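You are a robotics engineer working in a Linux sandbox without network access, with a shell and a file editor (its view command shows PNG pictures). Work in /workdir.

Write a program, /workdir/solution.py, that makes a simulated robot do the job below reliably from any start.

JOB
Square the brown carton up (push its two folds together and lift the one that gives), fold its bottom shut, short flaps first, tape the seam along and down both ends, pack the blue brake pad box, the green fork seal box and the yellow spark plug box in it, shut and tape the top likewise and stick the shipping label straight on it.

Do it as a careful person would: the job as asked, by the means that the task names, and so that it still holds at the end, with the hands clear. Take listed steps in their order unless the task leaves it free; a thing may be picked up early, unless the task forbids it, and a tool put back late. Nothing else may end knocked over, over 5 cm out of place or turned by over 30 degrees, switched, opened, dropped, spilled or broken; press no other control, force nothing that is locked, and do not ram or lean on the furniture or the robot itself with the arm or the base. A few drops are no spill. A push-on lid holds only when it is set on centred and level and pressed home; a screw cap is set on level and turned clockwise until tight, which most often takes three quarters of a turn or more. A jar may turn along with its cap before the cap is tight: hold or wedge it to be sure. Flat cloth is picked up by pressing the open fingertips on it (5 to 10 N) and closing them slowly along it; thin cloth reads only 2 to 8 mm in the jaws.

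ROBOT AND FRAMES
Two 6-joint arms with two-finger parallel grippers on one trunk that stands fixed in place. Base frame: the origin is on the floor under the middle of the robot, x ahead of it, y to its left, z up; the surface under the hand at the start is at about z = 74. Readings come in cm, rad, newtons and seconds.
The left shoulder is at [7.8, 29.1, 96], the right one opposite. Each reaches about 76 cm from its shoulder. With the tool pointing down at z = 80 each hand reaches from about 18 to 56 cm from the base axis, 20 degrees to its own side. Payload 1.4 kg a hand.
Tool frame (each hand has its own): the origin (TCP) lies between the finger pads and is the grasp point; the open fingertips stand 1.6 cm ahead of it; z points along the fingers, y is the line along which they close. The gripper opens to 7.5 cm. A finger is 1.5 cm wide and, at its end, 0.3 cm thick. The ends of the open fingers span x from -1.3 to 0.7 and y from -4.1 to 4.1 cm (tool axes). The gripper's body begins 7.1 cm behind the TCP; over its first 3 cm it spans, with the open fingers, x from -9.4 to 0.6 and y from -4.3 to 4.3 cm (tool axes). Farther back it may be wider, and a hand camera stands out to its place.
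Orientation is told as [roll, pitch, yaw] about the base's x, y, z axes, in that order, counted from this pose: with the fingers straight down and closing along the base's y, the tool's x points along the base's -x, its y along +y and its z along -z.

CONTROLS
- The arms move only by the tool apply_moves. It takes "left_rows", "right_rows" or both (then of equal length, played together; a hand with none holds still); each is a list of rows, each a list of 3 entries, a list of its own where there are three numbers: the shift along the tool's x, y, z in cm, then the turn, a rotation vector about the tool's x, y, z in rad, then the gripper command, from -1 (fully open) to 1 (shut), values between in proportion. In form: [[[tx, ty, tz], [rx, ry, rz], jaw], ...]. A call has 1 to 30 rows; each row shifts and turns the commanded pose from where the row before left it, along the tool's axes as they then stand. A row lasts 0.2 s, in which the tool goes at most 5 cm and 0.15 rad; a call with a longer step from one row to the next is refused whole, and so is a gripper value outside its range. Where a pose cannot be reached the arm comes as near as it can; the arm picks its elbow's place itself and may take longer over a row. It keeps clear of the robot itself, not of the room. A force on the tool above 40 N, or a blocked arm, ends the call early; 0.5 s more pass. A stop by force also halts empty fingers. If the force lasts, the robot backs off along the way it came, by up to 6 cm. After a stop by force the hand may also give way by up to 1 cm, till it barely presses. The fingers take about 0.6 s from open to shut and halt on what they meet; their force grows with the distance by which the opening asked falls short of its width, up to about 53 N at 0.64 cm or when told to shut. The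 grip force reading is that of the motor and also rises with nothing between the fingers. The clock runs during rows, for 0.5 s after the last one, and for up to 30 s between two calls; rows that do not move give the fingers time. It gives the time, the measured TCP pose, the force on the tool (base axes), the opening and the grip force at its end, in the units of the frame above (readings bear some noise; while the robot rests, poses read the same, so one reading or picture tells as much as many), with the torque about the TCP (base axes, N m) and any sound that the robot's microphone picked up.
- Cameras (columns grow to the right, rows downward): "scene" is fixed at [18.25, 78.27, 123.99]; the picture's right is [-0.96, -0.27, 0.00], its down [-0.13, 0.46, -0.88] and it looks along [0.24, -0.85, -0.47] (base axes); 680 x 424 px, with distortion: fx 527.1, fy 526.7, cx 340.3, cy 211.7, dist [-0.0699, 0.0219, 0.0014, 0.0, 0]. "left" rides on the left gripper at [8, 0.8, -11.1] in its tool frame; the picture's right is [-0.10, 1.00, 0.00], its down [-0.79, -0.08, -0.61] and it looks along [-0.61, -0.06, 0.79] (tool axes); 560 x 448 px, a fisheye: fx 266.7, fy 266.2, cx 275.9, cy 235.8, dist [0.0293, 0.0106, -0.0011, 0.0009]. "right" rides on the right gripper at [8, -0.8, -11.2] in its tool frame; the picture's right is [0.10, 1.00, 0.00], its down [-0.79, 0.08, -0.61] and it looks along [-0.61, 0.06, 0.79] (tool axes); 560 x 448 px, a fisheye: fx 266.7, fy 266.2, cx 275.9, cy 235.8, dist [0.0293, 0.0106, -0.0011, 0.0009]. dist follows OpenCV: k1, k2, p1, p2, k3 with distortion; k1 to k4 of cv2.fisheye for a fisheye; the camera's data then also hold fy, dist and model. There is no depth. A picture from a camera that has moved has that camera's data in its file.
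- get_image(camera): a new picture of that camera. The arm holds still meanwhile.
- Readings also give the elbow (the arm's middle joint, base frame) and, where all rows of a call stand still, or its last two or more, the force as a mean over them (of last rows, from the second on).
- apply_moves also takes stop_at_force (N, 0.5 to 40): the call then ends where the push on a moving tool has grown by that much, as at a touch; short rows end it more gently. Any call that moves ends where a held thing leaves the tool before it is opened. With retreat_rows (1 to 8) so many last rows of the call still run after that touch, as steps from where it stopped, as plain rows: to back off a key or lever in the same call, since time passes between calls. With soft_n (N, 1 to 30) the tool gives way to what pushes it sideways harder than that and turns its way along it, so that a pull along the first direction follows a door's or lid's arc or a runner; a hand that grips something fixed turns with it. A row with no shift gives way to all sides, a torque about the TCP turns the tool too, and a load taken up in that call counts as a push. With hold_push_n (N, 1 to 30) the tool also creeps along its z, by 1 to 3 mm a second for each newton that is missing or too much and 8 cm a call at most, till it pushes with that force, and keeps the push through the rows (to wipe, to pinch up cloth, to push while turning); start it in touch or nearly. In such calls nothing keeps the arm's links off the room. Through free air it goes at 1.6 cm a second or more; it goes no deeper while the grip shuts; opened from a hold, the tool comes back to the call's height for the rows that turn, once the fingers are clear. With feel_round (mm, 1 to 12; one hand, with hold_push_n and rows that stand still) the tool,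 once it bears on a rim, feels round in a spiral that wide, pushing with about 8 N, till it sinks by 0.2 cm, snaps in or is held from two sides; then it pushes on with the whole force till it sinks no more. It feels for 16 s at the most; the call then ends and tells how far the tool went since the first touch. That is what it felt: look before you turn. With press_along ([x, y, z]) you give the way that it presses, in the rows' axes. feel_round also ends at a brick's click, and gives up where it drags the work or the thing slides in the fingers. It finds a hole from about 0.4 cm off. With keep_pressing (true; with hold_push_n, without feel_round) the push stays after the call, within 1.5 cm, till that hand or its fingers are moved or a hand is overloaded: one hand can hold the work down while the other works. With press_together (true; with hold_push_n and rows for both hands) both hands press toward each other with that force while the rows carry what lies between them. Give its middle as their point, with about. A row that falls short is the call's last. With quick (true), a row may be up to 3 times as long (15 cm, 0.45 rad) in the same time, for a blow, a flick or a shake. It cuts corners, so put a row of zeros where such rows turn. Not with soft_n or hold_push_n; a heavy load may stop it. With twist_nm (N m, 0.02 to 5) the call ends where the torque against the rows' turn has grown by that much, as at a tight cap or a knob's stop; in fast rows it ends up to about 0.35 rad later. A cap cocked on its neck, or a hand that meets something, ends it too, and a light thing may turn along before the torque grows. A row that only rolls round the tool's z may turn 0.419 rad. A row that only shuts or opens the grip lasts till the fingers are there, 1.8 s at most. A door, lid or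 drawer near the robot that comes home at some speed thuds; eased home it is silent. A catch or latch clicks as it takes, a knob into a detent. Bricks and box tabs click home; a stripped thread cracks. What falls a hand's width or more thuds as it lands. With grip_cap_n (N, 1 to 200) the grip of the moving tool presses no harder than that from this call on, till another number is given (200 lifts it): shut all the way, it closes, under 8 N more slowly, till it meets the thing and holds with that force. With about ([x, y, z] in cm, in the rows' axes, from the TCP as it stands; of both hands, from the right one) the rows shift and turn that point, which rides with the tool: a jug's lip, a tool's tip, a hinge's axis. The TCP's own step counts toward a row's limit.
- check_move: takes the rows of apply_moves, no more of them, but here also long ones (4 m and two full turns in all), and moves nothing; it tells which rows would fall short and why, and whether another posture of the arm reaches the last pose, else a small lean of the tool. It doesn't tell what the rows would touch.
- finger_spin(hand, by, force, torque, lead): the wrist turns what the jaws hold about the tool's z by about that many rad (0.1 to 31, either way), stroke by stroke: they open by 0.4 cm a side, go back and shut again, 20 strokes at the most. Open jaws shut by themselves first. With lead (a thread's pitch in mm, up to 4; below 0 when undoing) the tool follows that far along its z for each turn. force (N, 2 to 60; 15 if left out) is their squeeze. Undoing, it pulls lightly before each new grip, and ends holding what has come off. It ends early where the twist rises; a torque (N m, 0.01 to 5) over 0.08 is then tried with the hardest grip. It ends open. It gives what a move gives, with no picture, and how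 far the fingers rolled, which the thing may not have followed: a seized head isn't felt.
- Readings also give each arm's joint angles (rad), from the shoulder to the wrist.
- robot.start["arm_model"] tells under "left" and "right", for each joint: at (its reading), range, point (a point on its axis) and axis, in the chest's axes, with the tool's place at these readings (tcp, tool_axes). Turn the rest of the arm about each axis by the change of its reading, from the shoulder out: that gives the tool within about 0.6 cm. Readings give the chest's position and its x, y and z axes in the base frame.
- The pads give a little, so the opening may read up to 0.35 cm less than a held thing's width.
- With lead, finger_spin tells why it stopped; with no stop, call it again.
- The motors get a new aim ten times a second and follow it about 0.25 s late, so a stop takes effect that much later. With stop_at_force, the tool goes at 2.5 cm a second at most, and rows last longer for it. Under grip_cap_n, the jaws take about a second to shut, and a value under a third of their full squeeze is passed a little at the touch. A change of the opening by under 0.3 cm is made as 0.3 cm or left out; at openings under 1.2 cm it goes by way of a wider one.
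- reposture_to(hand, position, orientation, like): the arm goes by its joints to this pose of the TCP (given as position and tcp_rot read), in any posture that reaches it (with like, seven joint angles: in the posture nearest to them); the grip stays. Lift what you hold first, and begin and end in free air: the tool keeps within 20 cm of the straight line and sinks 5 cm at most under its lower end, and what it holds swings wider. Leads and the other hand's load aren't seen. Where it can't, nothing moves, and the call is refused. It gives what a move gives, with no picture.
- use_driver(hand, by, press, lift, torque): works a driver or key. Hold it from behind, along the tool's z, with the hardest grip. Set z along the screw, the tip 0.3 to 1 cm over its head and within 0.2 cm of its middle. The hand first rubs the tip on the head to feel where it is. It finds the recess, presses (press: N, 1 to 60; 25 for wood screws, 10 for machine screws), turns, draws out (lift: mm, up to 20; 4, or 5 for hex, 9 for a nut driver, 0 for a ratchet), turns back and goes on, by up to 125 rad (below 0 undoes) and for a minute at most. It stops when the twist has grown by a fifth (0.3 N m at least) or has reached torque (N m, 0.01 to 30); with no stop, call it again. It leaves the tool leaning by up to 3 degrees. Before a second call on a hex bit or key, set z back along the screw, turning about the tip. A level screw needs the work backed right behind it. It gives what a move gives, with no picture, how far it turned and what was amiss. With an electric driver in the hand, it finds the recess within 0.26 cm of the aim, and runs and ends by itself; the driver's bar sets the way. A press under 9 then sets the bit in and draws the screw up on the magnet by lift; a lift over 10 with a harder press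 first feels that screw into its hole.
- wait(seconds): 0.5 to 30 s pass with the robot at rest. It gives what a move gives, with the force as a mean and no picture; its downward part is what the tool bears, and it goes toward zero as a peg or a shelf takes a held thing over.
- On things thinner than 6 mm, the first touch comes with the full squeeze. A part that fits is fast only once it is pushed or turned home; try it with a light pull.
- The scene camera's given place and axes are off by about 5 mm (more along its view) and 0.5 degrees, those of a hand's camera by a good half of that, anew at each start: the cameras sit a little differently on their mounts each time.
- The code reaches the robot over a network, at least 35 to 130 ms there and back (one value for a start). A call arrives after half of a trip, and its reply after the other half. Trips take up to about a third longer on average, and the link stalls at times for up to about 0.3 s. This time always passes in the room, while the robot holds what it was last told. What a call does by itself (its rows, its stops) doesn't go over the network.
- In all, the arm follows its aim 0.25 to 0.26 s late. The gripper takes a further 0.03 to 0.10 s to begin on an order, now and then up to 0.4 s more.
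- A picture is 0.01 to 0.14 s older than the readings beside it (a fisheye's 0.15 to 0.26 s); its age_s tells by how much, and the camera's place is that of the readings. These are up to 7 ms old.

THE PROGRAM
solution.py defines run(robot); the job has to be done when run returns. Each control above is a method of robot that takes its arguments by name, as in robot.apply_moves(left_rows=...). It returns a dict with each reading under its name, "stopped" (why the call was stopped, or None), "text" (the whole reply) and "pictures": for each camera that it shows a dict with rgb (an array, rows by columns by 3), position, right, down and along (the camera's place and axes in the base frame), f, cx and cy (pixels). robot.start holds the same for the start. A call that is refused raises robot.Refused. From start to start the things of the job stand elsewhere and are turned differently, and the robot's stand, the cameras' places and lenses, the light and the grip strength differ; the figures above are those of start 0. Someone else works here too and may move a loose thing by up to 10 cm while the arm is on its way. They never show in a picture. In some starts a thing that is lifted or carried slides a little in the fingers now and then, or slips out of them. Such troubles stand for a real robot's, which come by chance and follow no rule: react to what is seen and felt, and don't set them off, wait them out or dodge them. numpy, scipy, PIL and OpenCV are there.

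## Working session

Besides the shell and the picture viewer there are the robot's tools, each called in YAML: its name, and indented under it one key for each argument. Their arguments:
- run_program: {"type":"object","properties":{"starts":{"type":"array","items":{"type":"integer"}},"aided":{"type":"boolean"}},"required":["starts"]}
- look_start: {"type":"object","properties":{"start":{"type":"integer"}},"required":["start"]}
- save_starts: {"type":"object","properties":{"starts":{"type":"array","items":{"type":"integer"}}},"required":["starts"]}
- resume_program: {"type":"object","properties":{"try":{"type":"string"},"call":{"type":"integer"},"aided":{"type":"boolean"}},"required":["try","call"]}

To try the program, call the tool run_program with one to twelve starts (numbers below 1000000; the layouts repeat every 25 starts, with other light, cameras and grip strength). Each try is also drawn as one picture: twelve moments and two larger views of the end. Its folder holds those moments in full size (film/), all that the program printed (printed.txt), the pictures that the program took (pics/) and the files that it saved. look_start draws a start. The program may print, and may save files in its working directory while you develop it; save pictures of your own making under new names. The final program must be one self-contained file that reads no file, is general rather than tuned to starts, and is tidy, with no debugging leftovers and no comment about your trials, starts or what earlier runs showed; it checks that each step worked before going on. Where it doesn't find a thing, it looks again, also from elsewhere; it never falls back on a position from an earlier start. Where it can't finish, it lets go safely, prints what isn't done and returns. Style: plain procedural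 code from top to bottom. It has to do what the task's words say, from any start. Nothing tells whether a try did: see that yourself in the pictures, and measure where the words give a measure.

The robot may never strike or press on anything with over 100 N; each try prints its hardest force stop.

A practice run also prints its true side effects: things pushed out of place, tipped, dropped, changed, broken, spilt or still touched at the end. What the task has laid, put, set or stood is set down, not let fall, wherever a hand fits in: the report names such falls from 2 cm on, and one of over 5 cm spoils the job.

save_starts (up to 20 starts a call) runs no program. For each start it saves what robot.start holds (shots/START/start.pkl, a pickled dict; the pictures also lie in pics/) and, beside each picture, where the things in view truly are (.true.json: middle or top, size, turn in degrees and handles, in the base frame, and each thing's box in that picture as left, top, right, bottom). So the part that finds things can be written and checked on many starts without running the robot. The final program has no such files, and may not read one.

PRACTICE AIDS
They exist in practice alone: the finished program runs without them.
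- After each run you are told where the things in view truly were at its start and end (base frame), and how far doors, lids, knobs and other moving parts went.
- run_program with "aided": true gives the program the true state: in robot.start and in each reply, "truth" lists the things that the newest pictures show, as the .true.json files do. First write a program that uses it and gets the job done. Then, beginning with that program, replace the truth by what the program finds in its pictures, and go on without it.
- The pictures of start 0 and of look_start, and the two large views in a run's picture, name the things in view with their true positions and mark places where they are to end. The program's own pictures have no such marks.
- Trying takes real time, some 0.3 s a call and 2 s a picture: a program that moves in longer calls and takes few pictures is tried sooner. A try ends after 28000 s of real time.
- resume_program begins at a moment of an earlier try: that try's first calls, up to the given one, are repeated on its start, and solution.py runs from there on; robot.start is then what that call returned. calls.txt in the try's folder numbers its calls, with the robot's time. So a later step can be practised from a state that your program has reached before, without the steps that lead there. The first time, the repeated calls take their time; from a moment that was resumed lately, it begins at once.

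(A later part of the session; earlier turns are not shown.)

```bash
cd /workdir && cat src/c_see.py src/d_cal.py
```

```text
# ---------------------------------------------------------------- seeing

TABLE = 74.0
CARD = vec(0.19, -0.29)     # the carton's colour: logs of red and of blue over green, beside the bench's
RED, ORANGE = -2, -38       # hues: the directions of such colours


def project(cam, points):
    c = (np.atleast_2d(points) - cam["position"]) @ cam["axes"]
    k = cam["dist"]
    if cam["fisheye"]:
        r = np.hypot(c[:, 0], c[:, 1]) + 1e-9
        t = np.arctan2(r, c[:, 2])
        g = np.minimum(t * (1 + k[0] * t**2 + k[1] * t**4 + k[2] * t**6 + k[3] * t**8), 4) / r
        x, y = c[:, 0] * g, c[:, 1] * g
    else:
        a, b = (c[:, :2] / np.maximum(c[:, 2:], 1.0)).T
        r2 = np.minimum(a * a + b * b, 1.5)
        g = 1 + k[0] * r2 + k[1] * r2**2 + k[4] * r2**3
        x, y = a * g + 2 * k[2] * a * b + k[3] * (r2 + 2 * a * a), b * g + k[2] * (r2 + 2 * b * b) + 2 * k[3] * a * b
    return np.column_stack([cam["f"] * x + cam["cx"], cam["fy"] * y + cam["cy"]])


def rays(cam, px):
    px = np.atleast_2d(np.asarray(px, float))
    x, y = (px[:, 0] - cam["cx"]) / cam["f"], (px[:, 1] - cam["cy"]) / cam["fy"]
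    k = cam["dist"]
    if cam["fisheye"]:
        t = r = np.hypot(x, y) + 1e-9
        for _ in range(8):
            t = r / (1 + k[0] * t**2 + k[1] * t**4 + k[2] * t**6 + k[3] * t**8)
        c = np.column_stack([np.sin(t) * x / r, np.sin(t) * y / r, np.cos(t)])
    else:
        a, b = x, y
        for _ in range(8):
            r2 = a * a + b * b
            g = 1 + k[0] * r2 + k[1] * r2**2 + k[4] * r2**3
            a, b = (x - 2 * k[2] * a * b - k[3] * (r2 + 2 * a * a)) / g, (y - k[2] * (r2 + 2 * b * b) - 2 * k[3] * a * b) / g
        c = unit(np.column_stack([a, b, np.ones_like(a)]))
    return c @ cam["axes"].T


def sample(image, px):
    """The image's values at pixels (any shape by 2); 0 outside it."""
    flat = np.asarray(px, np.float32).reshape(-1, 2)
    rows = np.resize(flat, (len(flat) // 1000 + 1, 1000, 2))
    return cv2.remap(image, rows, None, cv2.INTER_LINEAR).reshape(-1, *image.shape[2:])[:len(flat)].reshape(px.shape[:-1] + image.shape[2:])


def placed(cam, cal, goal=None):
    """The picture with its camera where a calibration puts it (or where it would be with the tool at goal)."""
    p, R = goal or (calibrated(cam["name"], cam["joints"], cal) if cam["name"] in HANDS else (np.zeros(3), np.eye(3)))
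    return dict(cam, position=p + R @ (cam["mount"][0] + cal[12:15]), axes=R @ turn(cal[15:18]) @ cam["mount"][1])


def develop(name, picture):
    """A picture with its camera's true place, its colours beside the bench's, and where the robot does not hide the room."""
    axes = Rotation.from_matrix(np.column_stack([picture[k] for k in ("right", "down", "along")])).as_matrix()
    p, R = reading(name) if name in HANDS else (np.zeros(3), np.eye(3))
    cam = dict(picture, name=name, fisheye=picture.get("model") == "fisheye", mount=(R.T @ (picture["position"] - p), R.T @ axes),
               joints=joints(name) if name in HANDS else None)
    cam = placed(cam, S.cal[name])
    rgb = picture["rgb"].astype(np.float32)
    free = np.ones(rgb.shape[:2], np.uint8)
    for hand in HANDS:
        own = hand == name
        parts = hand_parts(pose(hand), opening(hand))
        load = [pose(hand)[0] + S.held[hand][::len(S.held[hand]) // 60 + 1] @ pose(hand)[1].T] if S.thing[hand] and not own else []
        for part in parts[:4] if own else parts + arm_parts(hand) + load:
            dense = (part[:, None] + (part[None] - part[:, None]) * np.linspace(0, 0.5, 4)[:, None, None, None]).reshape(-1, 3)
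            dense = dense[unit(dense - cam["position"]) @ cam["axes"][:, 2] > 0.1]
            if len(dense):
                cv2.fillConvexPoly(free, cv2.convexHull(project(cam, dense).clip(-3000, 3000).astype(np.int32)), 0)
    if cam["fisheye"]:
        v, u = np.indices(free.shape)
        free[np.hypot(u - cam["cx"], v - cam["cy"]) > 1.13 * cam["f"]] = 0
    cam["free"] = cv2.erode(free, np.ones((5, 5), np.uint8), borderValue=0).astype(np.float32)
    tint = np.log((rgb[..., [0, 2]] + 10) / (rgb[..., [1]] + 10))
    grey = (rgb[..., 1] > 110) & (rgb.max(2) < 252) & (norm(tint - (0.03, -0.07), axis=2) < 0.17) & (free > 0)
    if grey.sum() > 2000:
        S.white[name] = np.median(tint[grey], axis=0)
    cam["tint"] = tint - S.white.get(name, np.zeros(2, np.float32))
    return cam


def learn_eye(cam):
    """Note how far inside the part of the picture that the hand leaves free each pixel lies."""
    inside = np.pad(cam["free"], 1).astype(np.uint8)
    room = cv2.distanceTransform(inside, cv2.DIST_L2, 3) - cv2.distanceTransform(1 - inside, cv2.DIST_L2, 3)
    S.eye[cam["name"]] = {k: v for k, v in cam.items() if k not in ("rgb", "tint", "free")} | {"room": room[1:-1, 1:-1]}


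def look(name):
    return develop(name, S.robot.get_image(camera=name)["pictures"][name])


def vantage(hand, points, back, high, turned=0.0):
    """A free pose from which the hand's camera sees the points: about this far back from them toward the shoulder,
    or turned from that way, and this high over them."""
    eye, middle = S.eye[hand], np.mean(points, axis=0)
    blocks, beside = surroundings(), mate(hand)
    yaw = heading(middle - (6, 30 * side_of(hand), 0)) + turned
    pose_at = lambda x: at(middle + rot(EZ, yaw) @ x[3:], tool(*x[:3]), eye["mount"][0])

    def judge(x):
        cam = placed(eye, S.cal[hand], pose_at(x))
        yield 4 * np.mean(np.clip(sample(eye["room"], project(cam, points)) / 15, 0, 1)) - 3
        yield 4 * ease(hand, pose_at(x), blocks, OPEN, beside) - 4.6

    return pose_at(choose(judge, (yaw, deg(math.atan2(back, high)) - 15, 0, -back, 0, high), (25, 15, 35, 4, 4, 3), 300, 0.3)[0])


def watch(hand, points, *how):
    """Go to a vantage and take a picture."""
    travel(hand, vantage(hand, points, *how), OPEN)
    stay(hand, n=1)
    return look(hand)


def likeness(cam, colour):
    """1 where the picture has this colour, falling to 0 at the bench's grey and as far off in any other way."""
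    d = cam["tint"] - np.float32(colour)
    way = unit(colour).astype(np.float32)
    return np.clip(1 - np.hypot(d @ way, 1.5 * (d @ (way[::-1] * np.float32((1, -1))))) / norm(colour), 0, 0.8).astype(np.float32) / 0.8


def hued(cam, hue, width=22):
    """1 where the picture has a strong colour of this hue."""
    a, b = cam["tint"][..., 0], cam["tint"][..., 1]
    off = np.abs(wrap(np.degrees(np.arctan2(b, a)) - hue))
    return (np.clip((width - off) / 10 + 0.5, 0, 1) * np.clip((np.hypot(a, b) - 0.15) / 0.25, 0, 1)).astype(np.float32)


def edge_samples(blocks, step):
    """Points on the blocks' edges: block number, place in half sizes, and the axis that the edge runs along."""
    out = []
    for k, (_, _, s) in enumerate(blocks):
        for i in np.flatnonzero(s > 0.6):
            for t in np.linspace(-1, 1, int(2 * s[i] / step) + 3)[1:-1]:
                out += [(k, *np.roll((t, a, b), i), i) for a in (-1, 1) for b in (-1, 1)]
    out = np.array(out)
    return out[:, 0].astype(int), out[:, 1:4], out[:, 4].astype(int)


def edge_points(blocks, samples):
    k, u, i = samples
    c, A, s = (np.array(part) for part in zip(*blocks))
    return c[k] + np.einsum("nij,nj->ni", A[k], u * s[k]), A[k, :, i]


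def outline(cam, blocks, points, tangents, hiding=()):
    """Which edge points lie on the blocks' visible outline, with their pixels and outward normals."""
    px = project(cam, points)
    n = unit((project(cam, points + 0.05 * tangents) - px)[:, ::-1] * (1, -1) + 1e-9)
    toward = points - cam["position"]
    i = np.flatnonzero((sample(cam["free"], px) > 0.9) & (unit(toward) @ cam["axes"][:, 2] > 0.2)
                       & (depth(cam["position"], unit(toward), hiding) > norm(toward, axis=1)))
    hit = [np.isfinite(depth(cam["position"], rays(cam, px[i] + k * n[i]), blocks)) for k in (-2.5, -0.08, 0.08, 2.5)]
    way = 1 * (hit[0] & hit[1] & ~hit[2] & ~hit[3]) - 1 * (~hit[0] & ~hit[1] & hit[2] & hit[3])
    i, way = i[way != 0], way[way != 0]
    return i, px[i], n[i] * way[:, None]


def find_steps(cam, field, px, n, reach):
    """How far along the normals the field falls most, and by how much."""
    s = np.arange(-reach - 3, reach + 3.01, 0.5)
    spots = px[:, None] + s[None, :, None] * n[:, None]
    along = (n[:, ::-1] * (1, -1))[:, None]
    profile = sum(sample(field, spots + k * along) for k in (-1, 0, 1)) / 3
    fall = cv2.filter2D(profile, -1, np.float32([[1, 2, 3, 3, 2, 0, -2, -3, -3, -2, -1]]) / 11) * (sample(cam["free"], spots) > 0.9)
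    fall, s = fall[:, 5:-5], s[5:-5]
    k = (fall * (1 - 0.3 * (s / reach) ** 2))[:, 1:-1].argmax(1) + 1
    a, b, c = (fall[np.arange(len(k)), k + d] for d in (-1, 0, 1))
    return s[k] + 0.5 * np.clip((c - a) / (2 * np.maximum(2 * b - a - c, 1e-6)), -1, 1), b


def fit(build, x, prior, spread, fields, reaches=(12, 12, 7, 4, 3, 3), step=1.2, hiding=()):
    """Fit build(x) = (blocks, pictures) to the outlines in the fields. Gives x, and each picture's share of outline met."""
    x, spread = np.array(x, float), np.asarray(spread, float)
    samples = edge_samples(build(x)[0], step)
    for reach in reaches:
        blocks, cams = build(x)
        points, tangents = edge_points(blocks, samples)
        found, shares = [], []
        for cam, field in zip(cams, fields):
            i, px, n = outline(cam, blocks, points, tangents, hiding)
            off, height = find_steps(cam, field, px, n, reach) if len(i) else (np.zeros(0), np.zeros(0))
            good = height > 0.25
            found.append((i[good], px[good], n[good], off[good]))
            shares.append(np.sum(good & (np.abs(off) < 1.6)) / max(len(i), 12))
        slopes = []
        for d in np.diag(spread * 1e-3):
            blocks, cams = build(x + d)
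            points = edge_points(blocks, samples)[0]
            slopes.append(np.concatenate([((project(cam, points[i]) - px) * n).sum(1) for cam, (i, px, n, _) in zip(cams, found)]) / 1e-3)
        J, off = np.array(slopes).T, np.concatenate([f[3] for f in found])
        dx, scale = np.zeros(len(x)), max(0.8, reach / 3)
        for _ in range(4):
            w = 1 / (1 + ((off - J @ dx) / scale) ** 2) ** 2 / scale**2
            dx = np.linalg.solve(J.T @ (w[:, None] * J) + np.eye(len(x)), J.T @ (w * off) + (prior - x) / spread)
        x = x + dx * spread
    return x, np.array(shares)


def plan_view(cams, fields, z, box=(15, 85, -85, 50), cell=0.5):
    """The fields seen from above on a level plane: the grid's x and y, their mean and where anything was seen."""
    X, Y = np.meshgrid(np.arange(*box[:2], cell), np.arange(*box[2:], cell), indexing="ij")
    points = np.column_stack([X.ravel(), Y.ravel(), np.full(X.size, z)])
    total, seen = np.zeros(X.size), np.zeros(X.size)
    for cam, field in zip(cams, fields):
        px = project(cam, points)
        w = sample(cam["free"], px) * (unit(points - cam["position"]) @ cam["axes"][:, 2] > 0.2)
        total, seen = total + w * sample(field, px), seen + w
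    return X, Y, (total / np.maximum(seen, 1e-3)).reshape(X.shape), seen.reshape(X.shape) > 0.5


def rectangle(a, b, size, rim):
    """1 inside a rectangle, -1 in a rim round it and 0 beyond."""
    out = np.maximum(np.abs(a) - size[0] / 2, np.abs(b) - size[1] / 2)
    return 1.0 * (out < 0) - 1.0 * ((out > 0) & (out < rim))


def best_match(views, pattern, radius, yaws):
    """x, y and heading at which plan views are most like a pattern, and the score (1: perfect).
    pattern(a, b) tells for each view where its field should be full (1) and empty (-1)."""
    X, Y = views[0][:2]
    cell, evidence = X[1, 0] - X[0, 0], [np.float32(np.where(seen, 2 * value - 1, 0)) for _, _, value, seen in views]
    r = int(radius / cell) + 1
    u, v = np.mgrid[-r:r + 1, -r:r + 1] * cell
    best = (-np.inf,)
    for yaw in yaws:
        kernels = pattern(u * cos(yaw) + v * sin(yaw), v * cos(yaw) - u * sin(yaw))
        scores = [cv2.filter2D(e, -1, np.float32(k / np.abs(k).sum()), borderType=cv2.BORDER_CONSTANT) for e, k in zip(evidence, kernels)]
        score = (np.min(scores, axis=0) + np.mean(scores, axis=0)) / 2
        k = np.unravel_index(score.argmax(), score.shape)
        best = max(best, (score[k], X[k], Y[k], yaw))
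    return vec(*best[1:]), best[0]


# ---------------------------------------------------------------- the carton

LONG, WIDE, BOARD, FLAP = 22.0, 15.0, 0.35, 7.5


def panels(place, square, bottom=(0, 0, 0, 0), top=(0, 0, 0, 0)):
    """Blocks of the front, left, back and right wall, each followed by its bottom and its top flap.
    The carton's x runs from its bottom to its top, its y along the front wall, its z toward the back wall."""
    lean = WIDE * vec(0, -cos(square), sin(square))
    a, b = (LONG * EY - lean) / 2, (-LONG * EY - lean) / 2
    ring, out = [b, a, a + lean, b + lean, b], []
    for i in range(4):
        along = unit(ring[i + 1] - ring[i])
        inward = vec(0, -along[2], along[1])
        middle = (ring[i] + ring[i + 1] - BOARD * inward) / 2
        half, hinge = (WIDE / 2, 4.7) if i % 2 else (LONG / 2, 5.1)
        out.append((middle, np.column_stack([EX, along, inward]), vec(hinge, half, BOARD / 2)))
        for end, angle in ((-1, bottom[i]), (1, top[i])):
            u, n = end * EX * cos(angle) + inward * sin(angle), end * inward * cos(angle) - EX * sin(angle)
            out.append((middle + end * hinge * EX + u * FLAP / 2, np.column_stack([u, along, n]), vec(FLAP / 2, half - 0.3, BOARD / 2)))
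    return [(place[0] + place[1] @ c, place[1] @ A, s) for c, A, s in out]


def resting(place, shape):
    """The pose lowered or raised onto the bench."""
    return shifted(place, EZ * (TABLE - min(c[2] - np.abs(A[2]) @ s for c, A, s in panels(place, *shape))))


def lying(x, y, yaw, square):
    """The carton's pose when it lies on its front wall, whose middle is at x, y."""
    R = rot(EZ, yaw)
    return vec(x, y, TABLE + BOARD) + R @ vec(0, -cos(square), sin(square)) * WIDE / 2, R


# ---------------------------------------------------------------- calibration

ARM_SPREAD = np.r_[[0.8] * 3, [0.3] * 3, [2.5] * 6, [0.25] * 3, [0.35] * 3]


def spot_flat_carton(cams):
    """x, y and heading of the flat carton's front wall, roughly."""
    view = plan_view(cams, [likeness(cam, CARD) for cam in cams], TABLE + 0.8)
    (x, y, yaw), score = best_match([view], lambda a, b: [rectangle(a, b, (25, 37), 2)], 25, range(-40, 41, 4))
    log("flat carton", x, y, yaw, round(float(score), 2))
    return vec(x - 7.5 * sin(yaw), y + 7.5 * cos(yaw), yaw) if score > 0.3 else None


def survey_poses(hand, cam, flat, count):
    """Tool poses, as unlike each other as can be, from which the hand's camera sees the whole flat carton."""
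    rng = np.random.default_rng(0)
    middle, R = lying(*flat, 2)
    rim = middle + np.array([(a * 12.6, b * 18.5, 0) for a in (-1, 0, 1) for b in (-1, -0.5, 0, 0.5, 1) if max(abs(a), abs(b)) == 1]) @ R.T
    options = []
    for _ in range(2500):
        goal = (vec(rng.uniform(26, middle[0] + 10), middle[1] + rng.uniform(-22, 22), rng.uniform(89, 103)),
                tool(rng.uniform(-60, 45) if hand == "left" else rng.uniform(-45, 60), rng.uniform(-10, 50), rng.uniform(-70, 70), rng.uniform(-40, 40)))
        q, margin = solve(hand, goal)
        if margin > 0.2 and q[2] < 2.4 and sample(cam["free"], project(placed(cam, S.cal[hand], goal), rim)).mean() > 0.8:
            options.append((q * (2, 2, 2, 1, 1, 0.6), goal))
    if len(options) < count:
        raise Trouble("the carton cannot be seen from within reach")
    chosen = [0]
    while len(chosen) < count:
        chosen.append(int(np.argmax([min(norm(q - options[k][0]) for k in chosen) for q, _ in options])))
    order, q = [], solve(hand, S.aim[hand])[0] * (2, 2, 2, 1, 1, 0.6)
    while chosen:
        k = min(chosen, key=lambda k: norm(options[k][0] - q))
        chosen.remove(k)
        q = options[k][0]
        order.append(options[k][1])
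    return order


def fit_cameras(cams, flat):
    """Fit the carton's place and the errors of the cameras and of the arms that bear them. Gives the place and the shares met."""
    names = sorted({cam["name"] for cam in cams})
    fields = [likeness(cam, CARD) for cam in cams]
    free = {name: np.arange(12 * (name == "scene"), 18) for name in names}
    ends = np.cumsum([3] + [len(free[name]) for name in names])

    def cal(x, name):
        full, k = np.zeros(18), names.index(name)
        full[free[name]] = x[ends[k]:ends[k + 1]]
        return full

    def build(x):
        return panels(lying(*x[:3], 2), 2), [placed(cam, cal(x, cam["name"])) for cam in cams]

    prior = np.concatenate([flat] + [np.zeros(6) if name == "scene" else np.r_[0, 0, 0, 0, -1.0, np.zeros(13)] for name in names])
    spread = np.concatenate([(5, 5, 5)] + [np.full(6, 0.55) if name == "scene" else ARM_SPREAD for name in names])
    x = np.concatenate([flat] + [S.cal[name][free[name]] for name in names])
    x, shares = fit(build, x, prior, spread, fields, (40, 40, 25, 15, 8, 5, 3, 3), step=1.5)
    log("calibration", x[:3], shares)
    return x[:3], {name: cal(x, name) for name in names}, shares


def calibrate():
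    """Learn where the hands truly are from views of the flat carton. Gives the carton's place."""
    first = [develop(name, S.last["pictures"][name]) for name in HANDS]
    for cam in first:
        learn_eye(cam)
    flat = spot_flat_carton(first + [develop("scene", S.last["pictures"]["scene"])])
    for attempt in range(3):
        swing(**PARK)
        if flat is None or attempt:
            flat = spot_flat_carton([look(name) for name in S.cal])
        if flat is None:
            continue
        cams = [look("scene")]
        for hand, cam in zip(HANDS, first):
            for goal in survey_poses(hand, cam, flat, 10):
                swing(**{hand: goal})
                stay(hand)
                cams.append(look(hand))
            swing(**{hand: PARK[hand]})
        flat, cal, shares = fit_cameras(cams, flat)
        if np.sum(shares[1:] < 0.6) <= 1:
            for name in cal:
                q = solve(name, S.aim[name])[0] if name in HANDS else None
                S.cal[name] = cal[name]
                if name in HANDS:
                    S.aim[name] = calibrated(name, q, cal[name])
            return flat
    raise Trouble("the flat carton was not found")
```

```bash
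cd /workdir && cat src/d_find.py
```

```text
# ---------------------------------------------------------------- finding the gun, the boxes and the label

# The gun's axes: origin in its roller, x from the handle to the nose, y toward the roll, z along the roller.
GUN = [block((-15.7, -5.1), (0.6, 11.1), (-2.9, 2.9)), block((-6, 1.2), (-1.2, 3.5), (-2.9, 2.9)), block((-29.4, -15), (1.9, 4.5), (-1.6, 1.6))]
HUB = vec(-10.4, 5.85, 2.4)
GUN_RED = [block((-29.3, -16.7), (2.15, 4.25), (-1.35, 1.35))] + [(HUB, rot(EZ, a), vec(3.7, 0.72, 0.05)) for a in np.arange(0, 180, 22.5)]
# Each box's hue, sizes and weight.
BOXES = {"blue": (133, vec(9.5, 5.0, 2.8), 1.7), "green": (-151, vec(7.5, 5.6, 2.6), 0.8), "yellow": (-85, vec(9.0, 2.6, 2.6), 0.6)}
TRAY_FLOOR, LABEL_HIGH, LABEL = TABLE + 0.4, TABLE + 7.5, vec(11.4, 7.6)


def refine(cams, fields, blocks, x, z, reaches=(12, 8, 5, 3, 3), step=0.8, hiding=()):
    """x, y and heading of a thing that stands level, and the best share of its outline that a picture shows there."""
    x, shares = fit(lambda x: (carried(upright(*x, z), blocks), cams), x, vec(*x), (1.5, 1.5, 8), fields, reaches, step, hiding)
    return x, shares.max()


def around(x, y, reach):
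    return x - reach, x + reach, y - reach, y + reach


def find_gun(cams, zone):
    """x, y and heading of the gun on the bench, or None."""
    fields = [hued(cam, RED, 17) for cam in cams]
    (x, y, yaw), score = best_match([plan_view(cams, fields, TABLE + 3.8, zone)], lambda a, b: [rectangle(a, b, (13, 3), 1.5)], 9, range(0, 180, 5))
    both = [vec(*within(upright(x, y, a, 0), 22.8, -3.2, 0)[:2], a) for a in (yaw, yaw - 180)]
    hub = lambda x: within(upright(*x, TABLE + 2.9), *HUB) + 2 * np.vstack([np.eye(3), -np.eye(3)]) * (1, 1, 0)
    x = max(both, key=lambda x: sum(sample(field, project(cam, hub(x))).sum() for cam, field in zip(cams, fields)))
    x, share = refine(cams, fields, GUN_RED, x, TABLE + 2.9, (20, 12, 8, 5, 3, 3))
    log("gun", x, round(float(score), 2), round(float(share), 2))
    return x if share > 0.45 else None


def find_tray(cams, zone):
    """The block that the tray and the boxes in it take up."""
    X, Y, value, seen = plan_view(cams, [hued(cam, ORANGE, 12) for cam in cams], TABLE + 1.2, zone)
    count, parts, stats, _ = cv2.connectedComponentsWithStats(np.uint8(seen & (value > 0.5)))
    if count < 2 or stats[1:, 4].max() < 300:
        return None
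    part = parts == 1 + stats[1:, 4].argmax()
    (x, y), size, yaw = cv2.minAreaRect(np.float32(np.column_stack([X[part], Y[part]])))
    log("tray", vec(x, y, yaw), vec(*size))
    return vec(x, y, TABLE + 0.7), rot(EZ, yaw), vec(size[0] / 2 + 0.25, size[1] / 2 + 0.25, 0.7)


def brightness(cam):
    """Each pixel's brightness beside the bench's."""
    light = cam["rgb"][..., 1].astype(np.float32)
    return light / np.percentile(light[(norm(cam["tint"], axis=2) < 0.15) & (cam["free"] > 0) & (light > 90)], 75)


def unlettered(field):
    return cv2.morphologyEx(np.float32(field), cv2.MORPH_CLOSE, np.ones((5, 5)))


def whiteness(cam):
    return np.clip((unlettered(brightness(cam) * (norm(cam["tint"], axis=2) < 0.25)) - 0.5) / 0.6, 0, 1)


def paint(cam, name):
    return unlettered(hued(cam, BOXES[name][0], 14 if name == "yellow" else 25))


def find_box(cam, name, zone, floor=TRAY_FLOOR):
    """x, y and heading of a box and its sizes as it lies, or None. A third of its top is a white band."""
    own = paint(cam, name)
    white, found = whiteness(cam) * (1 - own), []
    for size in (BOXES[name][1], BOXES[name][1][[0, 2, 1]]):
        views = [plan_view([cam], [field], floor + size[2], zone, 0.25) for field in (own, white)]
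        pattern = lambda a, b: [rectangle(a, b - size[1] * middle, size[:2] * (1, part), 0.6) for middle, part in ((1 / 6, 2 / 3), (-1 / 3, 1 / 3))]
        found.append((*best_match(views, pattern, 6, range(0, 360, 5)), size))
    x, score, size = max(found, key=lambda f: f[1])
    x, share = refine([cam], [white], [(-size[1] / 3 * EY, np.eye(3), size * (1 / 2, 1 / 6, 0.004))], x, floor + size[2], (7, 4, 3, 3), 0.4)
    log(name, x, size[1], [round(float(f[1]), 2) for f in found], round(float(share), 2))
    return (x, size) if share > 0.35 and score > 0.4 else None


def find_label(cams, zone):
    """x, y and heading of the label on its dark feeder (away from the end that overhangs), or None."""
    dark = [np.float32(np.clip((0.75 - brightness(cam)) / 0.12, 0, 1) * (norm(cam["tint"], axis=2) < 0.45)) for cam in cams]
    white = [whiteness(cam) for cam in cams]
    pattern = lambda a, b: [rectangle(a, b, (10.4, 6.6), 0), 1.0 * (rectangle(a, b, (12.4, 8.6), 1.4) < 0) * (a > -2.8)]
    x, score = best_match([plan_view(cams, fields, LABEL_HIGH, zone) for fields in (white, dark)], pattern, 10, range(-60, 61, 4))
    x, share = refine(cams, white, [(np.zeros(3), np.eye(3), vec(*LABEL, 0.02) / 2)], x, LABEL_HIGH, (8, 5, 3, 3), 0.5)
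    log("label", x, round(float(score), 2), round(float(share), 2))
    return x if share > 0.45 and score > 0.2 else None


# ---------------------------------------------------------------- finding the carton

def cardboard(cam):
    """1 where the picture shows the carton or tape."""
    a, b = cv2.GaussianBlur(cam["tint"], (0, 0), 1.0).transpose(2, 0, 1)
    hue, strength = np.degrees(np.arctan2(b, a)), np.hypot(a, b)
    ends = np.minimum(hue + 74, np.interp(strength, (0.45, 0.6), (-36, -46)) - hue)
    return np.float32(np.clip(ends / 8 + 0.5, 0, 1) * np.clip((strength - 0.1) / 0.2, 0, 1))


def note_carton(place, shape):
    S.place, S.shape, S.room["carton"] = place, shape, panels(place, *shape)


def with_flaps(shape, angles):
    return shape[0], shape[1], tuple(angles.get(k, a) for k, a in enumerate(shape[2]))


def floppy(shape):
    """Is there no folded flap yet to keep the carton square?"""
    return max(*shape[1], *shape[2]) < 45


def sight_lines(cams, middle):
    """Where the pictures show cardboard, the blocks that may hide it, and for each picture some lines of sight near middle:
    their origin, their directions, whether they show cardboard (-1 to 1), and their weight."""
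    fields, hiding, views = [cardboard(cam) for cam in cams], [b for name in ("feeder", "gun") for b in S.room.get(name, [])], []
    for cam, field in zip(cams, fields):
        v, u = 9 * np.array(np.nonzero(cam["free"][::9, ::9] > 0.5))
        dirs = rays(cam, np.column_stack([u, v]).astype(float))
        keep = np.isfinite(depth(cam["position"], dirs, [(middle, np.eye(3), vec(30, 34, 16))])) | (norm(cam["position"] - middle) < 45)
        keep &= np.isinf(depth(cam["position"], dirs, hiding))
        views.append((cam["position"], dirs[keep], 2 * field[v, u][keep] - 1, min(1.0, 100 / max(1, np.sum(field[v, u][keep])))))
    return fields, hiding, views


def covering(views, blocks):
    """For each picture, what the lines of sight that meet the blocks show, weighted."""
    return [weight * values[np.isfinite(depth(origin, dirs, blocks))] for origin, dirs, values, weight in views]


def find_swing(place, pivot):
    """By how much the carton, hanging from a pivot, has swung about its length beyond the pose expected."""
    views = sight_lines([look(name) for name in S.cal], place[0])[2]
    worth = lambda x: sum(v.sum() for v in covering(views, panels(swung(place, pivot, place[1][:, 1], x[0]), x[1], *S.shape[1:])))
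    x = vec(0, S.shape[0])
    for i, offsets in ((0, range(-80, 81, 8)), (1, range(-16, 17, 4) if floppy(S.shape) else ()), (0, range(-8, 9, 2))):
        x = max([x] + [x + d * np.eye(2)[i] for d in offsets], key=worth)
    log("swing", x)
    return x[0]


def find_carton(cams, place, shape, loose=(), squares=()):
    """The carton's pose and shape near the expected ones, and how well they fit (1: wholly).
    The upper flaps named in loose may stand at other angles, and the corner at any of the angles in squares."""
    fields, hiding, views = sight_lines(cams, place[0])

    def model(x):
        now = with_flaps((x[3], *shape[1:]), dict(zip(loose, x[4:])))
        return resting((place[0] + (x[0], x[1], 0), rot(EZ, x[2]) @ place[1]), now), now

    covered = lambda x: covering(views, panels(model(x)[0], *model(x)[1]))
    x = prior = vec(0, 0, 0, shape[0], *(shape[2][k] for k in loose))
    if floppy(shape) and not squares and shape[0] > 45:
        squares = shape[0] + vec(-21, -14, -7, 0, 7, 14, 21)
    worth = lambda x: sum(v.sum() for v in covered(x)) - 0.15 * norm(x[:3] / (1, 1, 3)) - 0.06 * np.abs(x - prior)[4:].sum()
    for size in (4, 2, 1):
        flaps = [(i, [angle - x[i] for angle in (2, 50, 90) if abs(angle - x[i]) > 20]) for i in range(4, len(x))]
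        for i, offsets in ((3, np.array(squares) - x[3]), (1, size * np.arange(-3, 4)), (0, size * np.arange(-3, 4)), (2, 2.5 * size * np.arange(-3, 4)), *flaps):
            x = max([x] + [x + d * np.eye(len(x))[i] for d in offsets], key=worth)

    def build(x):
        now, errors = model(x[:len(prior)]), x[len(prior):].reshape(-1, 3)
        return panels(now[0], *now[1]), [dict(cam, position=cam["position"] + e) for cam, e in zip(cams, errors)]

    start = np.r_[x, np.zeros(3 * len(cams))]
    spread = np.r_[1, 1, 3, 1.5, np.full(len(loose), 6), np.repeat([0.15 if cam["name"] == "scene" else 0.05 for cam in cams], 3)]
    x, shares = fit(build, start, start, spread, fields, (18, 12, 7, 4, 3, 3), hiding=hiding)
    x = x[:len(prior)]
    inside = [np.mean(values > 0) for values in covered(x) if len(values) > 15]
    log("carton", x, shares, np.array(inside), *dev_carton(*model(x)))
    return *model(x), min(np.sort(shares)[-2:].mean() / 0.7, (np.mean(inside or [0]) - 0.6) / 0.3, 1.0)


def survey(loose=(), squares=()):
    """Look at the carton with the scene's camera and with each free hand, from elsewhere if need be.
    A loose left flap shows in outline only from the right."""
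    free = [hand for hand in HANDS if not S.thing[hand]]
    for back, high, turned in ((26, 22, 0), (30, 28, 20), (22, 30, -15)):
        for hand in free:
            travel(hand, vantage(hand, corners(*S.room["carton"]), back, high, turned * side_of(hand) + 55 * (hand == "right" and LEFT in loose)), OPEN)
        stay(*HANDS, n=1)
        place, shape, quality = find_carton([look(name) for name in S.cal], S.place, S.shape, loose, squares)
        if quality > 0.6:
            return note_carton(place, shape)
    raise Trouble("the carton was not found")


def confirm(limit=1.0, least=0.0):
    """Look at the carton from where the hands are, and give up the step if it has moved beyond the limit. A shift under least is not noted."""
    place, shape, quality = find_carton([look(name) for name in S.cal], S.place, S.shape)
    moved = norm(place[0] - S.place[0]) + 0.15 * norm(turn_of(place[1] @ S.place[1].T))
    if quality > 0.6 and moved > least:
        note_carton(place, shape)
        if moved > limit:
            raise Trouble("the carton has moved")
```

```bash
cd /workdir && cat src/e_carton.py
```

```text
# ---------------------------------------------------------------- squaring the carton and turning it over

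FAR, LEFT, NEAR, RIGHT = range(4)
STAND = (np.zeros(3), np.column_stack([EZ, EY, -EX]))
TOP = 5.3
STRAIGHT, SHUT = (0, 0, 0, 0), (90, 90, 90, 90)


def world(goal):
    """A pose given from the carton's middle, with z up and y toward its left end, in the robot's frame."""
    G = rot(EZ, heading(S.place[1][:, 1]) - 90)
    return S.place[0] + G @ goal[0], G @ goal[1]


def way(*direction):
    return world((np.zeros(3), np.eye(3)))[1] @ vec(*direction)


def underside():
    """The axes of the lying carton on the bench under its front wall's middle."""
    return within(S.place, 0, cos(S.shape[0]) * WIDE / 2, -sin(S.shape[0]) * WIDE / 2 - BOARD), S.place[1]


def fetch_flat():
    """Slide the flat carton to its place, with a fingertip of each hand on top of it."""
    start, end = lying(*underside()[0][:2], heading(S.place[1][:, 0]), 2), lying(*S.spot["flat"], 2)
    fixed, routes = surroundings("carton", "table"), {}
    for hand in HANDS:
        def pose_at(hand, x, t, up=0.0):
            place = within(between(start, end, t), -4, 8 * side_of(hand), 0.6 + up)
            return fingertips(place, EZ, tool(heading(place - (6, 30 * side_of(hand), 0)), x[0]))

        x = decide("slide the carton", lambda x: (ease(hand, pose_at(hand, x, t, up), fixed, 0, touching=True) for t in (0, 1) for up in (0, 7)), (25,), (12,))
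        routes[hand] = functools.partial(pose_at, hand, x)
    high = 2 + WIDE * sin(S.shape[0])
    make_room("left", routes["left"](0, high))
    for hand in HANDS:
        approach(hand, routes[hand](0, high), 0)
    move(v=0.3, **{h: routes[h](0) for h in HANDS}, lenient=1)
    stay(*HANDS, push={h: -4 * EZ for h in HANDS}, lenient=1); th('on')
    play({h: [routes[h](t) for t in np.linspace(0, 1, 2 + steps(start, end, 0.6, 2))] for h in HANDS}, lenient=2); th('fetched')
    note_carton(end, (2, STRAIGHT, STRAIGHT))
    move(v=1, **{h: routes[h](1, high) for h in HANDS}, push={h: np.zeros(3) for h in HANDS})


def square_up(gaps):
    """Push the two folds together, lift the right one as it gives, and bend the walls on past square so that they stay so.
    One right finger stands on the bench; the next of the gaps sets how high on the fold the other bears."""
    survey(squares=range(2, 136, 12))
    if 74 < S.shape[0] < 106:
        return
    if S.shape[0] < 20 and norm(underside()[0][:2] - S.spot["flat"][:2]) + 0.3 * abs(wrap(heading(S.place[1][:, 0]) - S.spot["flat"][2])) > 3.5:
        fetch_flat()
        survey(squares=range(2, 136, 12))
    start, gap = max(2.0, S.shape[0]), next(gaps)
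    on = lambda point, R, tip: at(within(underside(), *point), underside()[1] @ R, tip)
    fixed = surroundings("carton", "table")
    near = np.interp(norm(within(underside(), 0, -26, 0)[:2] - (6, -30)), (45, 50), (2.5, 4))

    def left_pose(x, y=11.1, up=0.0):
        R = tool(0, x[0], min(x[2], 15), -x[1])
        return on((-near, y, up - 0.6 * R[2, 1]), R, vec(0.6, -0.3, 1.6))

    def right_pose(x, angle, out=0.0, up=0.0):
        R = tool(np.clip(x[1], -30, 0), x[0], -15, 30)
        return on((-near, -11.1 - out - WIDE * cos(angle), (gap + 0.6) * R[2, 1] + up + WIDE * (sin(angle) - sin(2))), R, vec(0.6, gap / 2 + 0.3, 1.6))

    def nest_pose(x, angle, r=15.2, slid=0.0):
        Q = rot(EX, min(x[1], 90 - angle / 2))
        ridge = vec(1.5 - near, -11 - slid - r * cos(angle), 0.5 + r * sin(angle))
        return on(ridge - Q @ EZ * (0.1 + 1.5 / math.tan(rad(angle / 2))), Q @ tool(0, x[0]), vec(0.6, 0, 1.6))

    slid_to = lambda slid, angle: lying(*within(underside(), 0, -slid, 0)[:2], heading(underside()[1][:, 0]), angle)
    room = lambda slid: clearance(filled([corners(b) for b in panels(slid_to(slid, 135), 135)[3:6]], 1.5), fixed).min()
    slid = next((d for d in range(12) if room(d) > 1.8), 12)
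    free = lambda hand, gap, *goals: (ease(hand, goal, fixed, gap, touching=True) for goal in goals)
    try:
        xl = decide("hold the left fold", lambda x: (e + 0.5 for e in free("left", 0, left_pose(x, 12), left_pose(x, 12, 5))), (18, 33, 15), (12, 4, 6))
        xs = decide("slide the carton", lambda x: free("left", 0, left_pose(x, 11 - slid, 1), left_pose(x, 11 - slid, 5)), xl, (15, 10, 6))
        xr = decide("lift the right fold", lambda x: free("right", gap, right_pose(x, start), right_pose(x, start, 1, 3), right_pose(x, 62)), (18, 0), (10, 10))
        xn = decide("bend the walls", lambda x: free("right", 4, nest_pose(x, 68), nest_pose(x, 72, 15.2, slid), nest_pose(x, 80, 19, slid)), (28, 50), (10, 4))
    except Trouble:
        S.spot["flat"] = S.spot["flat"] + np.clip(vec(47, -22, 0) - S.spot["flat"], -4, 4)
        fetch_flat()
        raise
    nest = functools.partial(nest_pose, xn)
    pushes = lambda left, right: dict(left=underside()[1] @ left, right=underside()[1] @ right)
    span = lambda: norm(where("left") - where("right"))

    def lift(a, b, force):
        f = force * unit(vec(0, LONG + WIDE * cos(b), -WIDE * sin(b) * (b > 10))) + 0.5 * EZ
        play(dict(left=[left_pose(xl)], right=[right_pose(xr, t) for t in np.linspace(a, b, 7)[1:]]), pushes((0, -f[1], -5), f)); th('a%d' % b)
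        if miss("right") @ underside()[1][:, 1] > 3.7 or abs(miss("left")[1]) > 2.5:
            raise Trouble("a finger slipped off the carton's fold")

    make_room("left", left_pose(xl, 12, 5))
    approach("left", left_pose(xl, 12, 4), 0)
    approach("right", right_pose(xr, start, 1, 3), gap)
    confirm()
    flat = start < 5
    move(v=1, left=left_pose(xl, 12, 1.2), right=right_pose(xr, start, 1, 1.2))
    settle(*HANDS)
    move(v=0.25, left=left_pose(xl, 12, -0.5), right=right_pose(xr, start, 1, -0.5 * flat), lenient=1)
    move(n=6, left=left_pose(xl), right=right_pose(xr, start), push=pushes((0, -5, -4), (0, 5, -2.5 * flat)), lenient=1); th('in')
    if miss("left")[2] > 0.6:
        raise Trouble("a finger does not come down beside the carton's fold")
    if flat:
        move(n=4, left=left_pose(xl), right=right_pose(xr, start), push=pushes((0, -11, -5), (0, 11, -1))); th('F')
        wide = span()
        lift(start, 6, 17)
        lift(6, 10, 20)
        lift(10, 26, 15)
        log('span', wide - span())
        if wide - span() < 0.4:
            lift(26, start, 8)
            raise Trouble("the carton's fold does not give")
    for a, b in itertools.pairwise(sorted(t for t in {26 if flat else start, 34, 48, 62} if t >= start)):
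        lift(a, b, np.interp(b, (34, 48, 62), (12, 9, 6)))
    move(n=8, right=nest(68), gap=dict(right=4.2), push=dict(right=underside()[1] @ (0, 6, -0.5))); th('nest')
    if miss("right") @ underside()[1][:, 1] < -2.2:
        raise Trouble("the fingers do not get astride the carton's fold")
    move(n=4, left=left_pose(xl, 11.0, 1), right=nest(72), gap=dict(right=3), push=pushes((0, -2, 0), (0, 1.5, -4))); th('up')
    if slid:
        shares = np.linspace(0, 1, slid + 3)
        play(dict(left=[left_pose(xl + t * (xs - xl), 11 - t * slid, 1) for t in shares], right=[nest(72, slid=t * slid) for t in shares]),
             pushes((0, -4.5, 0), (0, 0.5, -4))); th('slid')

    def sweep(a, b, force):
        f = force * vec(0, cos(b), -sin(b)) + 1.5 * vec(0, sin(b), cos(b))
        play(dict(right=[nest(t, slid=slid) for t in np.linspace(a, b, int((b - a) / 3) + 2)[1:]]), dict(right=underside()[1] @ f)); th('a%d' % b, ['right'])

    sweep(72, 78, 8)
    move(n=3, left=left_pose(xs, 14 - slid, 5), push=dict(left=np.zeros(3)))
    S.room["carton"] = panels(slid_to(slid, 90), 90)
    travel("left", PARK["left"])
    sweep(78, 95, 8)
    sweep(95, 118, 7)
    angle = 118
    while angle < 138 and where("right", vec(0, 0, 1.0))[2] > TABLE + 11.6:
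        sweep(angle, angle + 4, 6)
        angle += 4
    rest(8); th('held')
    play(dict(right=[nest(t, 15.2 + 0.06 * (angle - t), slid) for t in np.linspace(angle, 80, 18)]), dict(right=np.zeros(3)))
    move(v=2, right=nest(80, 19, slid)); th('free')
    note_carton(slid_to(slid, 86), (86, STRAIGHT, STRAIGHT))
    survey(squares=range(2, 136, 12))
    if not 74 < S.shape[0] < 106:
        raise Trouble("the carton does not stay square")


def free_place(x, y, yaw, deep):
    """x, y and heading of the carton at a place or to its right, clear of the tray and the feeder."""
    things = S.room["tray"] + S.room["feeder"] + S.room["label"]
    room = lambda y: clearance(filled([corners((vec(x, y, TABLE), rot(EZ, yaw), vec(11.4, deep / 2, 1)))], 1.5), things).min()
    return vec(x, next((y - d for d in range(14) if room(y - d) > 2.5), y - 14), yaw)


def stood(spot, tipped=0):
    """The carton's pose at x, y and heading, tipped by an angle about its length, away from the robot."""
    along = S.place[1][:, 1]
    return resting((vec(*spot[:2], 0), rot(EZ, spot[2] - heading(along)) @ rot(along, tipped) @ S.place[1]), S.shape)


def shift_carton(end, force=8.0):
    """Clamp the carton's end walls between the hands and take it to another pose.
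    It is clamped over its middle as it is to stand, so that its own weight turns it the same way as the hands do."""
    shape, up = S.shape, end[1].T @ EZ
    blocks = panels((np.zeros(3), np.eye(3)), *shape)
    middle = np.average([c for c, _, _ in blocks], axis=0, weights=[s[0] * s[1] for _, _, s in blocks])
    pivot = np.clip(middle + up * 5, -vec(3.6, 0, 5), vec(3.6, 0, 5)) * (1, 0, 1)
    turns = int(abs(S.place[1][2] @ up) < 0.7)
    n = max(4, steps(S.place, end, 1.2, 6))

    def stages():
        """The carton's poses: it is lifted to clear the bench as it turns, and sinks only at the last."""
        places = [shifted(resting(between(S.place, end, t), shape), EZ) for t in np.linspace(0, 1, n + 1)]
        heights = [within(place, *pivot)[2] for place in places]
        return [S.place] + [shifted(place, vec(-4 * turns * k / n, 0, max(heights[:k + 2]) - heights[k])) for k, place in enumerate(places)] + [end]

    places = stages()
    normal = lambda hand, k: places[k][1][:, 1] * side_of(hand)

    def pose_at(hand, x, k, rolled, off=0.0):
        s, out = side_of(hand), normal(hand, k)
        R = tool(heading(s * out) - 90, x[0] - x[1] * rolled, x[2], -s * x[3])
        return fingertips(within(places[k], *pivot) + out * (LONG / 2 + BOARD + off - pivot[2] / math.tan(rad(shape[0])) * s), out, R, OPEN)

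    routes, fixed = {}, surroundings("carton")
    for hand in HANDS:
        def judge(x):
            yield (x[1] - 40) / 35 if turns else 2 - abs(x[1]) / 8
            for k, rolled, off in ((-1, 1, 3), (0, 0, 3), (-2, 1, 0), (0, 0, 0), (-1, 0.2, 3), (n // 2, 0.3, 0), (-2, 0.2, 0)):
                yield ease(hand, pose_at(hand, x, k, rolled, off), fixed + panels(places[k], *shape), OPEN, touching=True)
        routes[hand] = functools.partial(pose_at, hand, decide("clamp the carton", judge, (68, 75, 0, 25) if turns else (35, 0, 0, 25), (15, 20, 15, 10)))
    force = min(norm(bearable(h, routes[h](k, -k), -force * normal(h, k))) for h in HANDS for k in (0, -1))
    squeeze = lambda k, f: {h: -f * normal(h, k) + 0.5 * EZ * (k not in (0, -1)) for h in HANDS}
    both = lambda *where: {h: routes[h](*where) for h in HANDS}
    make_room("left", routes["left"](0, 0, 3))
    for hand in HANDS:
        approach(hand, routes[hand](0, 0, 3), OPEN, foremost(normal(hand, 0), routes[hand](0, 0)[1], OPEN))
    confirm()
    places = stages()
    move(v=1, **both(0, 0, 0.6))
    settle(*HANDS)
    move(v=0.3, n=4, **both(0, 0), push=squeeze(0, force), lenient=2); th('clamp'); log('force', force)
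    play({h: line(routes[h](0, 0), routes[h](1, 0), 2) + [routes[h](k + 1, 0.6 * k / n) for k in range(1, n + 1)] for h in HANDS},
         squeeze(-2, force), lenient=2); th('over')
    note_carton(end, shape)
    rolled = 0.6
    for _ in range(3 * turns):
        rest(1)
        wanted = np.clip(rolled - find_swing(places[-2], within(places[-2], *pivot)) / 65, 0.2, 1)
        if abs(wanted - rolled) < 0.1:
            break
        play({h: [routes[h](-2, t) for t in np.linspace(rolled, wanted, 9)[1:]] for h in HANDS}, lenient=2); th('turned')
        rolled = wanted
    move(v=0.5, **both(-1, rolled), push=squeeze(-1, force), lenient=2); th('down')
    move(n=4, **both(-1, rolled, 0.4), push=squeeze(-1, 0))
    move(v=1, **both(-1, rolled, 3)); th('free')


def tip_over(wanted):
    """Give the carton a quarter turn, which leaves its x pointing as wanted: up (1), down (-1) or level (0)."""
    if abs(S.place[1][2, 0] - wanted) > 0.5:
        before = S.place
        try:
            survey()
            shift_carton(stood(S.spot["turning"], 90))
            survey()
        except Trouble:
            let_go()
            if S.place is not before and abs(S.place[1][2, 0] - wanted) < 0.5:
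                note_carton(resting((S.place[0], rot(S.place[1][:, 1], -90) @ S.place[1]), S.shape), S.shape)
            raise


def stand_up():
    """Turn the lying carton onto the end that points away from the robot; from then on its x points up."""
    attempt(tip_over, -1)
    note_carton((S.place[0], S.place[1] @ rot(EY, 180)), (180 - S.shape[0], S.shape[2], S.shape[1]))


def on_flap(blocks, flap, x, up=0.0):
    """The pose for pinching an upper flap's edge: the pitch along the flap, and how far along from its middle."""
    c, A, _ = blocks[3 * flap + 2]
    u, along = A.T[:2]
    return c + (FLAP / 2 - 1.5 + up) * u + x[1] * along, np.column_stack([along, np.cross(u, along), u]) @ tool(0, x[0])


def plan_pinch(hand, flap, stages, seed, bounds, beside=None):
    """How a hand can keep pinching a flap while the carton goes through stages, each given by its blocks."""
    fixed = surroundings("carton")

    def judge(x):
        yield min(x[1] - min(bounds), max(bounds) - x[1]) / 2
        for blocks, up in [(stages[0], 4), (stages[-1], 4)] + [(blocks, 0) for blocks in stages]:
            yield ease(hand, on_flap(blocks, flap, x, up), fixed + blocks[:3 * flap + 2] + blocks[3 * flap + 3:], 3.0, beside and beside(blocks), True)

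    return decide("pinch a flap", judge, (seed, np.mean(bounds)), (25, 2))


def pinch_flap(hand, goal):
    move(v=1, **{hand: goal})
    settle(hand)
    if not shut(hand, 25, 0.12, 0.8):
        raise Trouble("a flap is not between the fingers")


def carry_open(end):
    """Pinch the near and the right flap, and by them take the carton to another pose and square it."""
    def stage(t, lift=0.0):
        return panels(shifted(between(S.place, end, t), lift * EZ), S.shape[0] + t * (90 - S.shape[0]), *S.shape[1:])

    stages = [stage(t) for t in (0, 0.5, 1)]
    xl = plan_pinch("left", NEAR, stages, 35, (-9.5, -4))
    xr = plan_pinch("right", RIGHT, stages, 15, (0, 6.5), lambda blocks: figure("left", on_flap(blocks, NEAR, xl), 3.0))
    poses = lambda t, lift=0.0, up=0.0: dict(left=on_flap(stage(t, lift), NEAR, xl, up), right=on_flap(stage(t, lift), RIGHT, xr, up))
    make_room("left", poses(0, up=4)["left"])
    for hand in HANDS:
        approach(hand, poses(0, up=4)[hand], 3.5)
    confirm()
    for hand in HANDS:
        pinch_flap(hand, poses(0)[hand])
    th('pinch')
    path = [poses(0, 0.6)] + [poses(t, 1.2) for t in np.linspace(0, 1, 2 + steps(S.place, end, 0.8, 2.5))] + [poses(1, 0.7)]
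    play({hand: [both[hand] for both in path] for hand in HANDS}); th('over')
    settle(*HANDS); th('set')
    move(v=0.3, **poses(1)); th('down')
    stay(*HANDS, gap=dict(left=3.0, right=3.0))
    move(v=1, **poses(1, up=4)); th('free')
    note_carton(end, (90, *S.shape[1:]))


def to_work(loose=()):
    """Look at the standing carton, and take it to its place for work if it is not there or not square."""
    work = S.spot["work"]
    survey(loose)
    for _ in range(3):
        pinchable = abs(S.shape[2][NEAR]) < 20 and S.shape[2][RIGHT] < 30
        astray = norm(S.place[0][:2] - work[:2]) > 3 or abs(wrap(heading(S.place[1][:, 1]) - work[2])) > 9
        if not (astray or pinchable and floppy(S.shape) and abs(S.shape[0] - 90) > 3):
            return
        (carry_open if pinchable else shift_carton)(stood(work))
        survey(loose)
```

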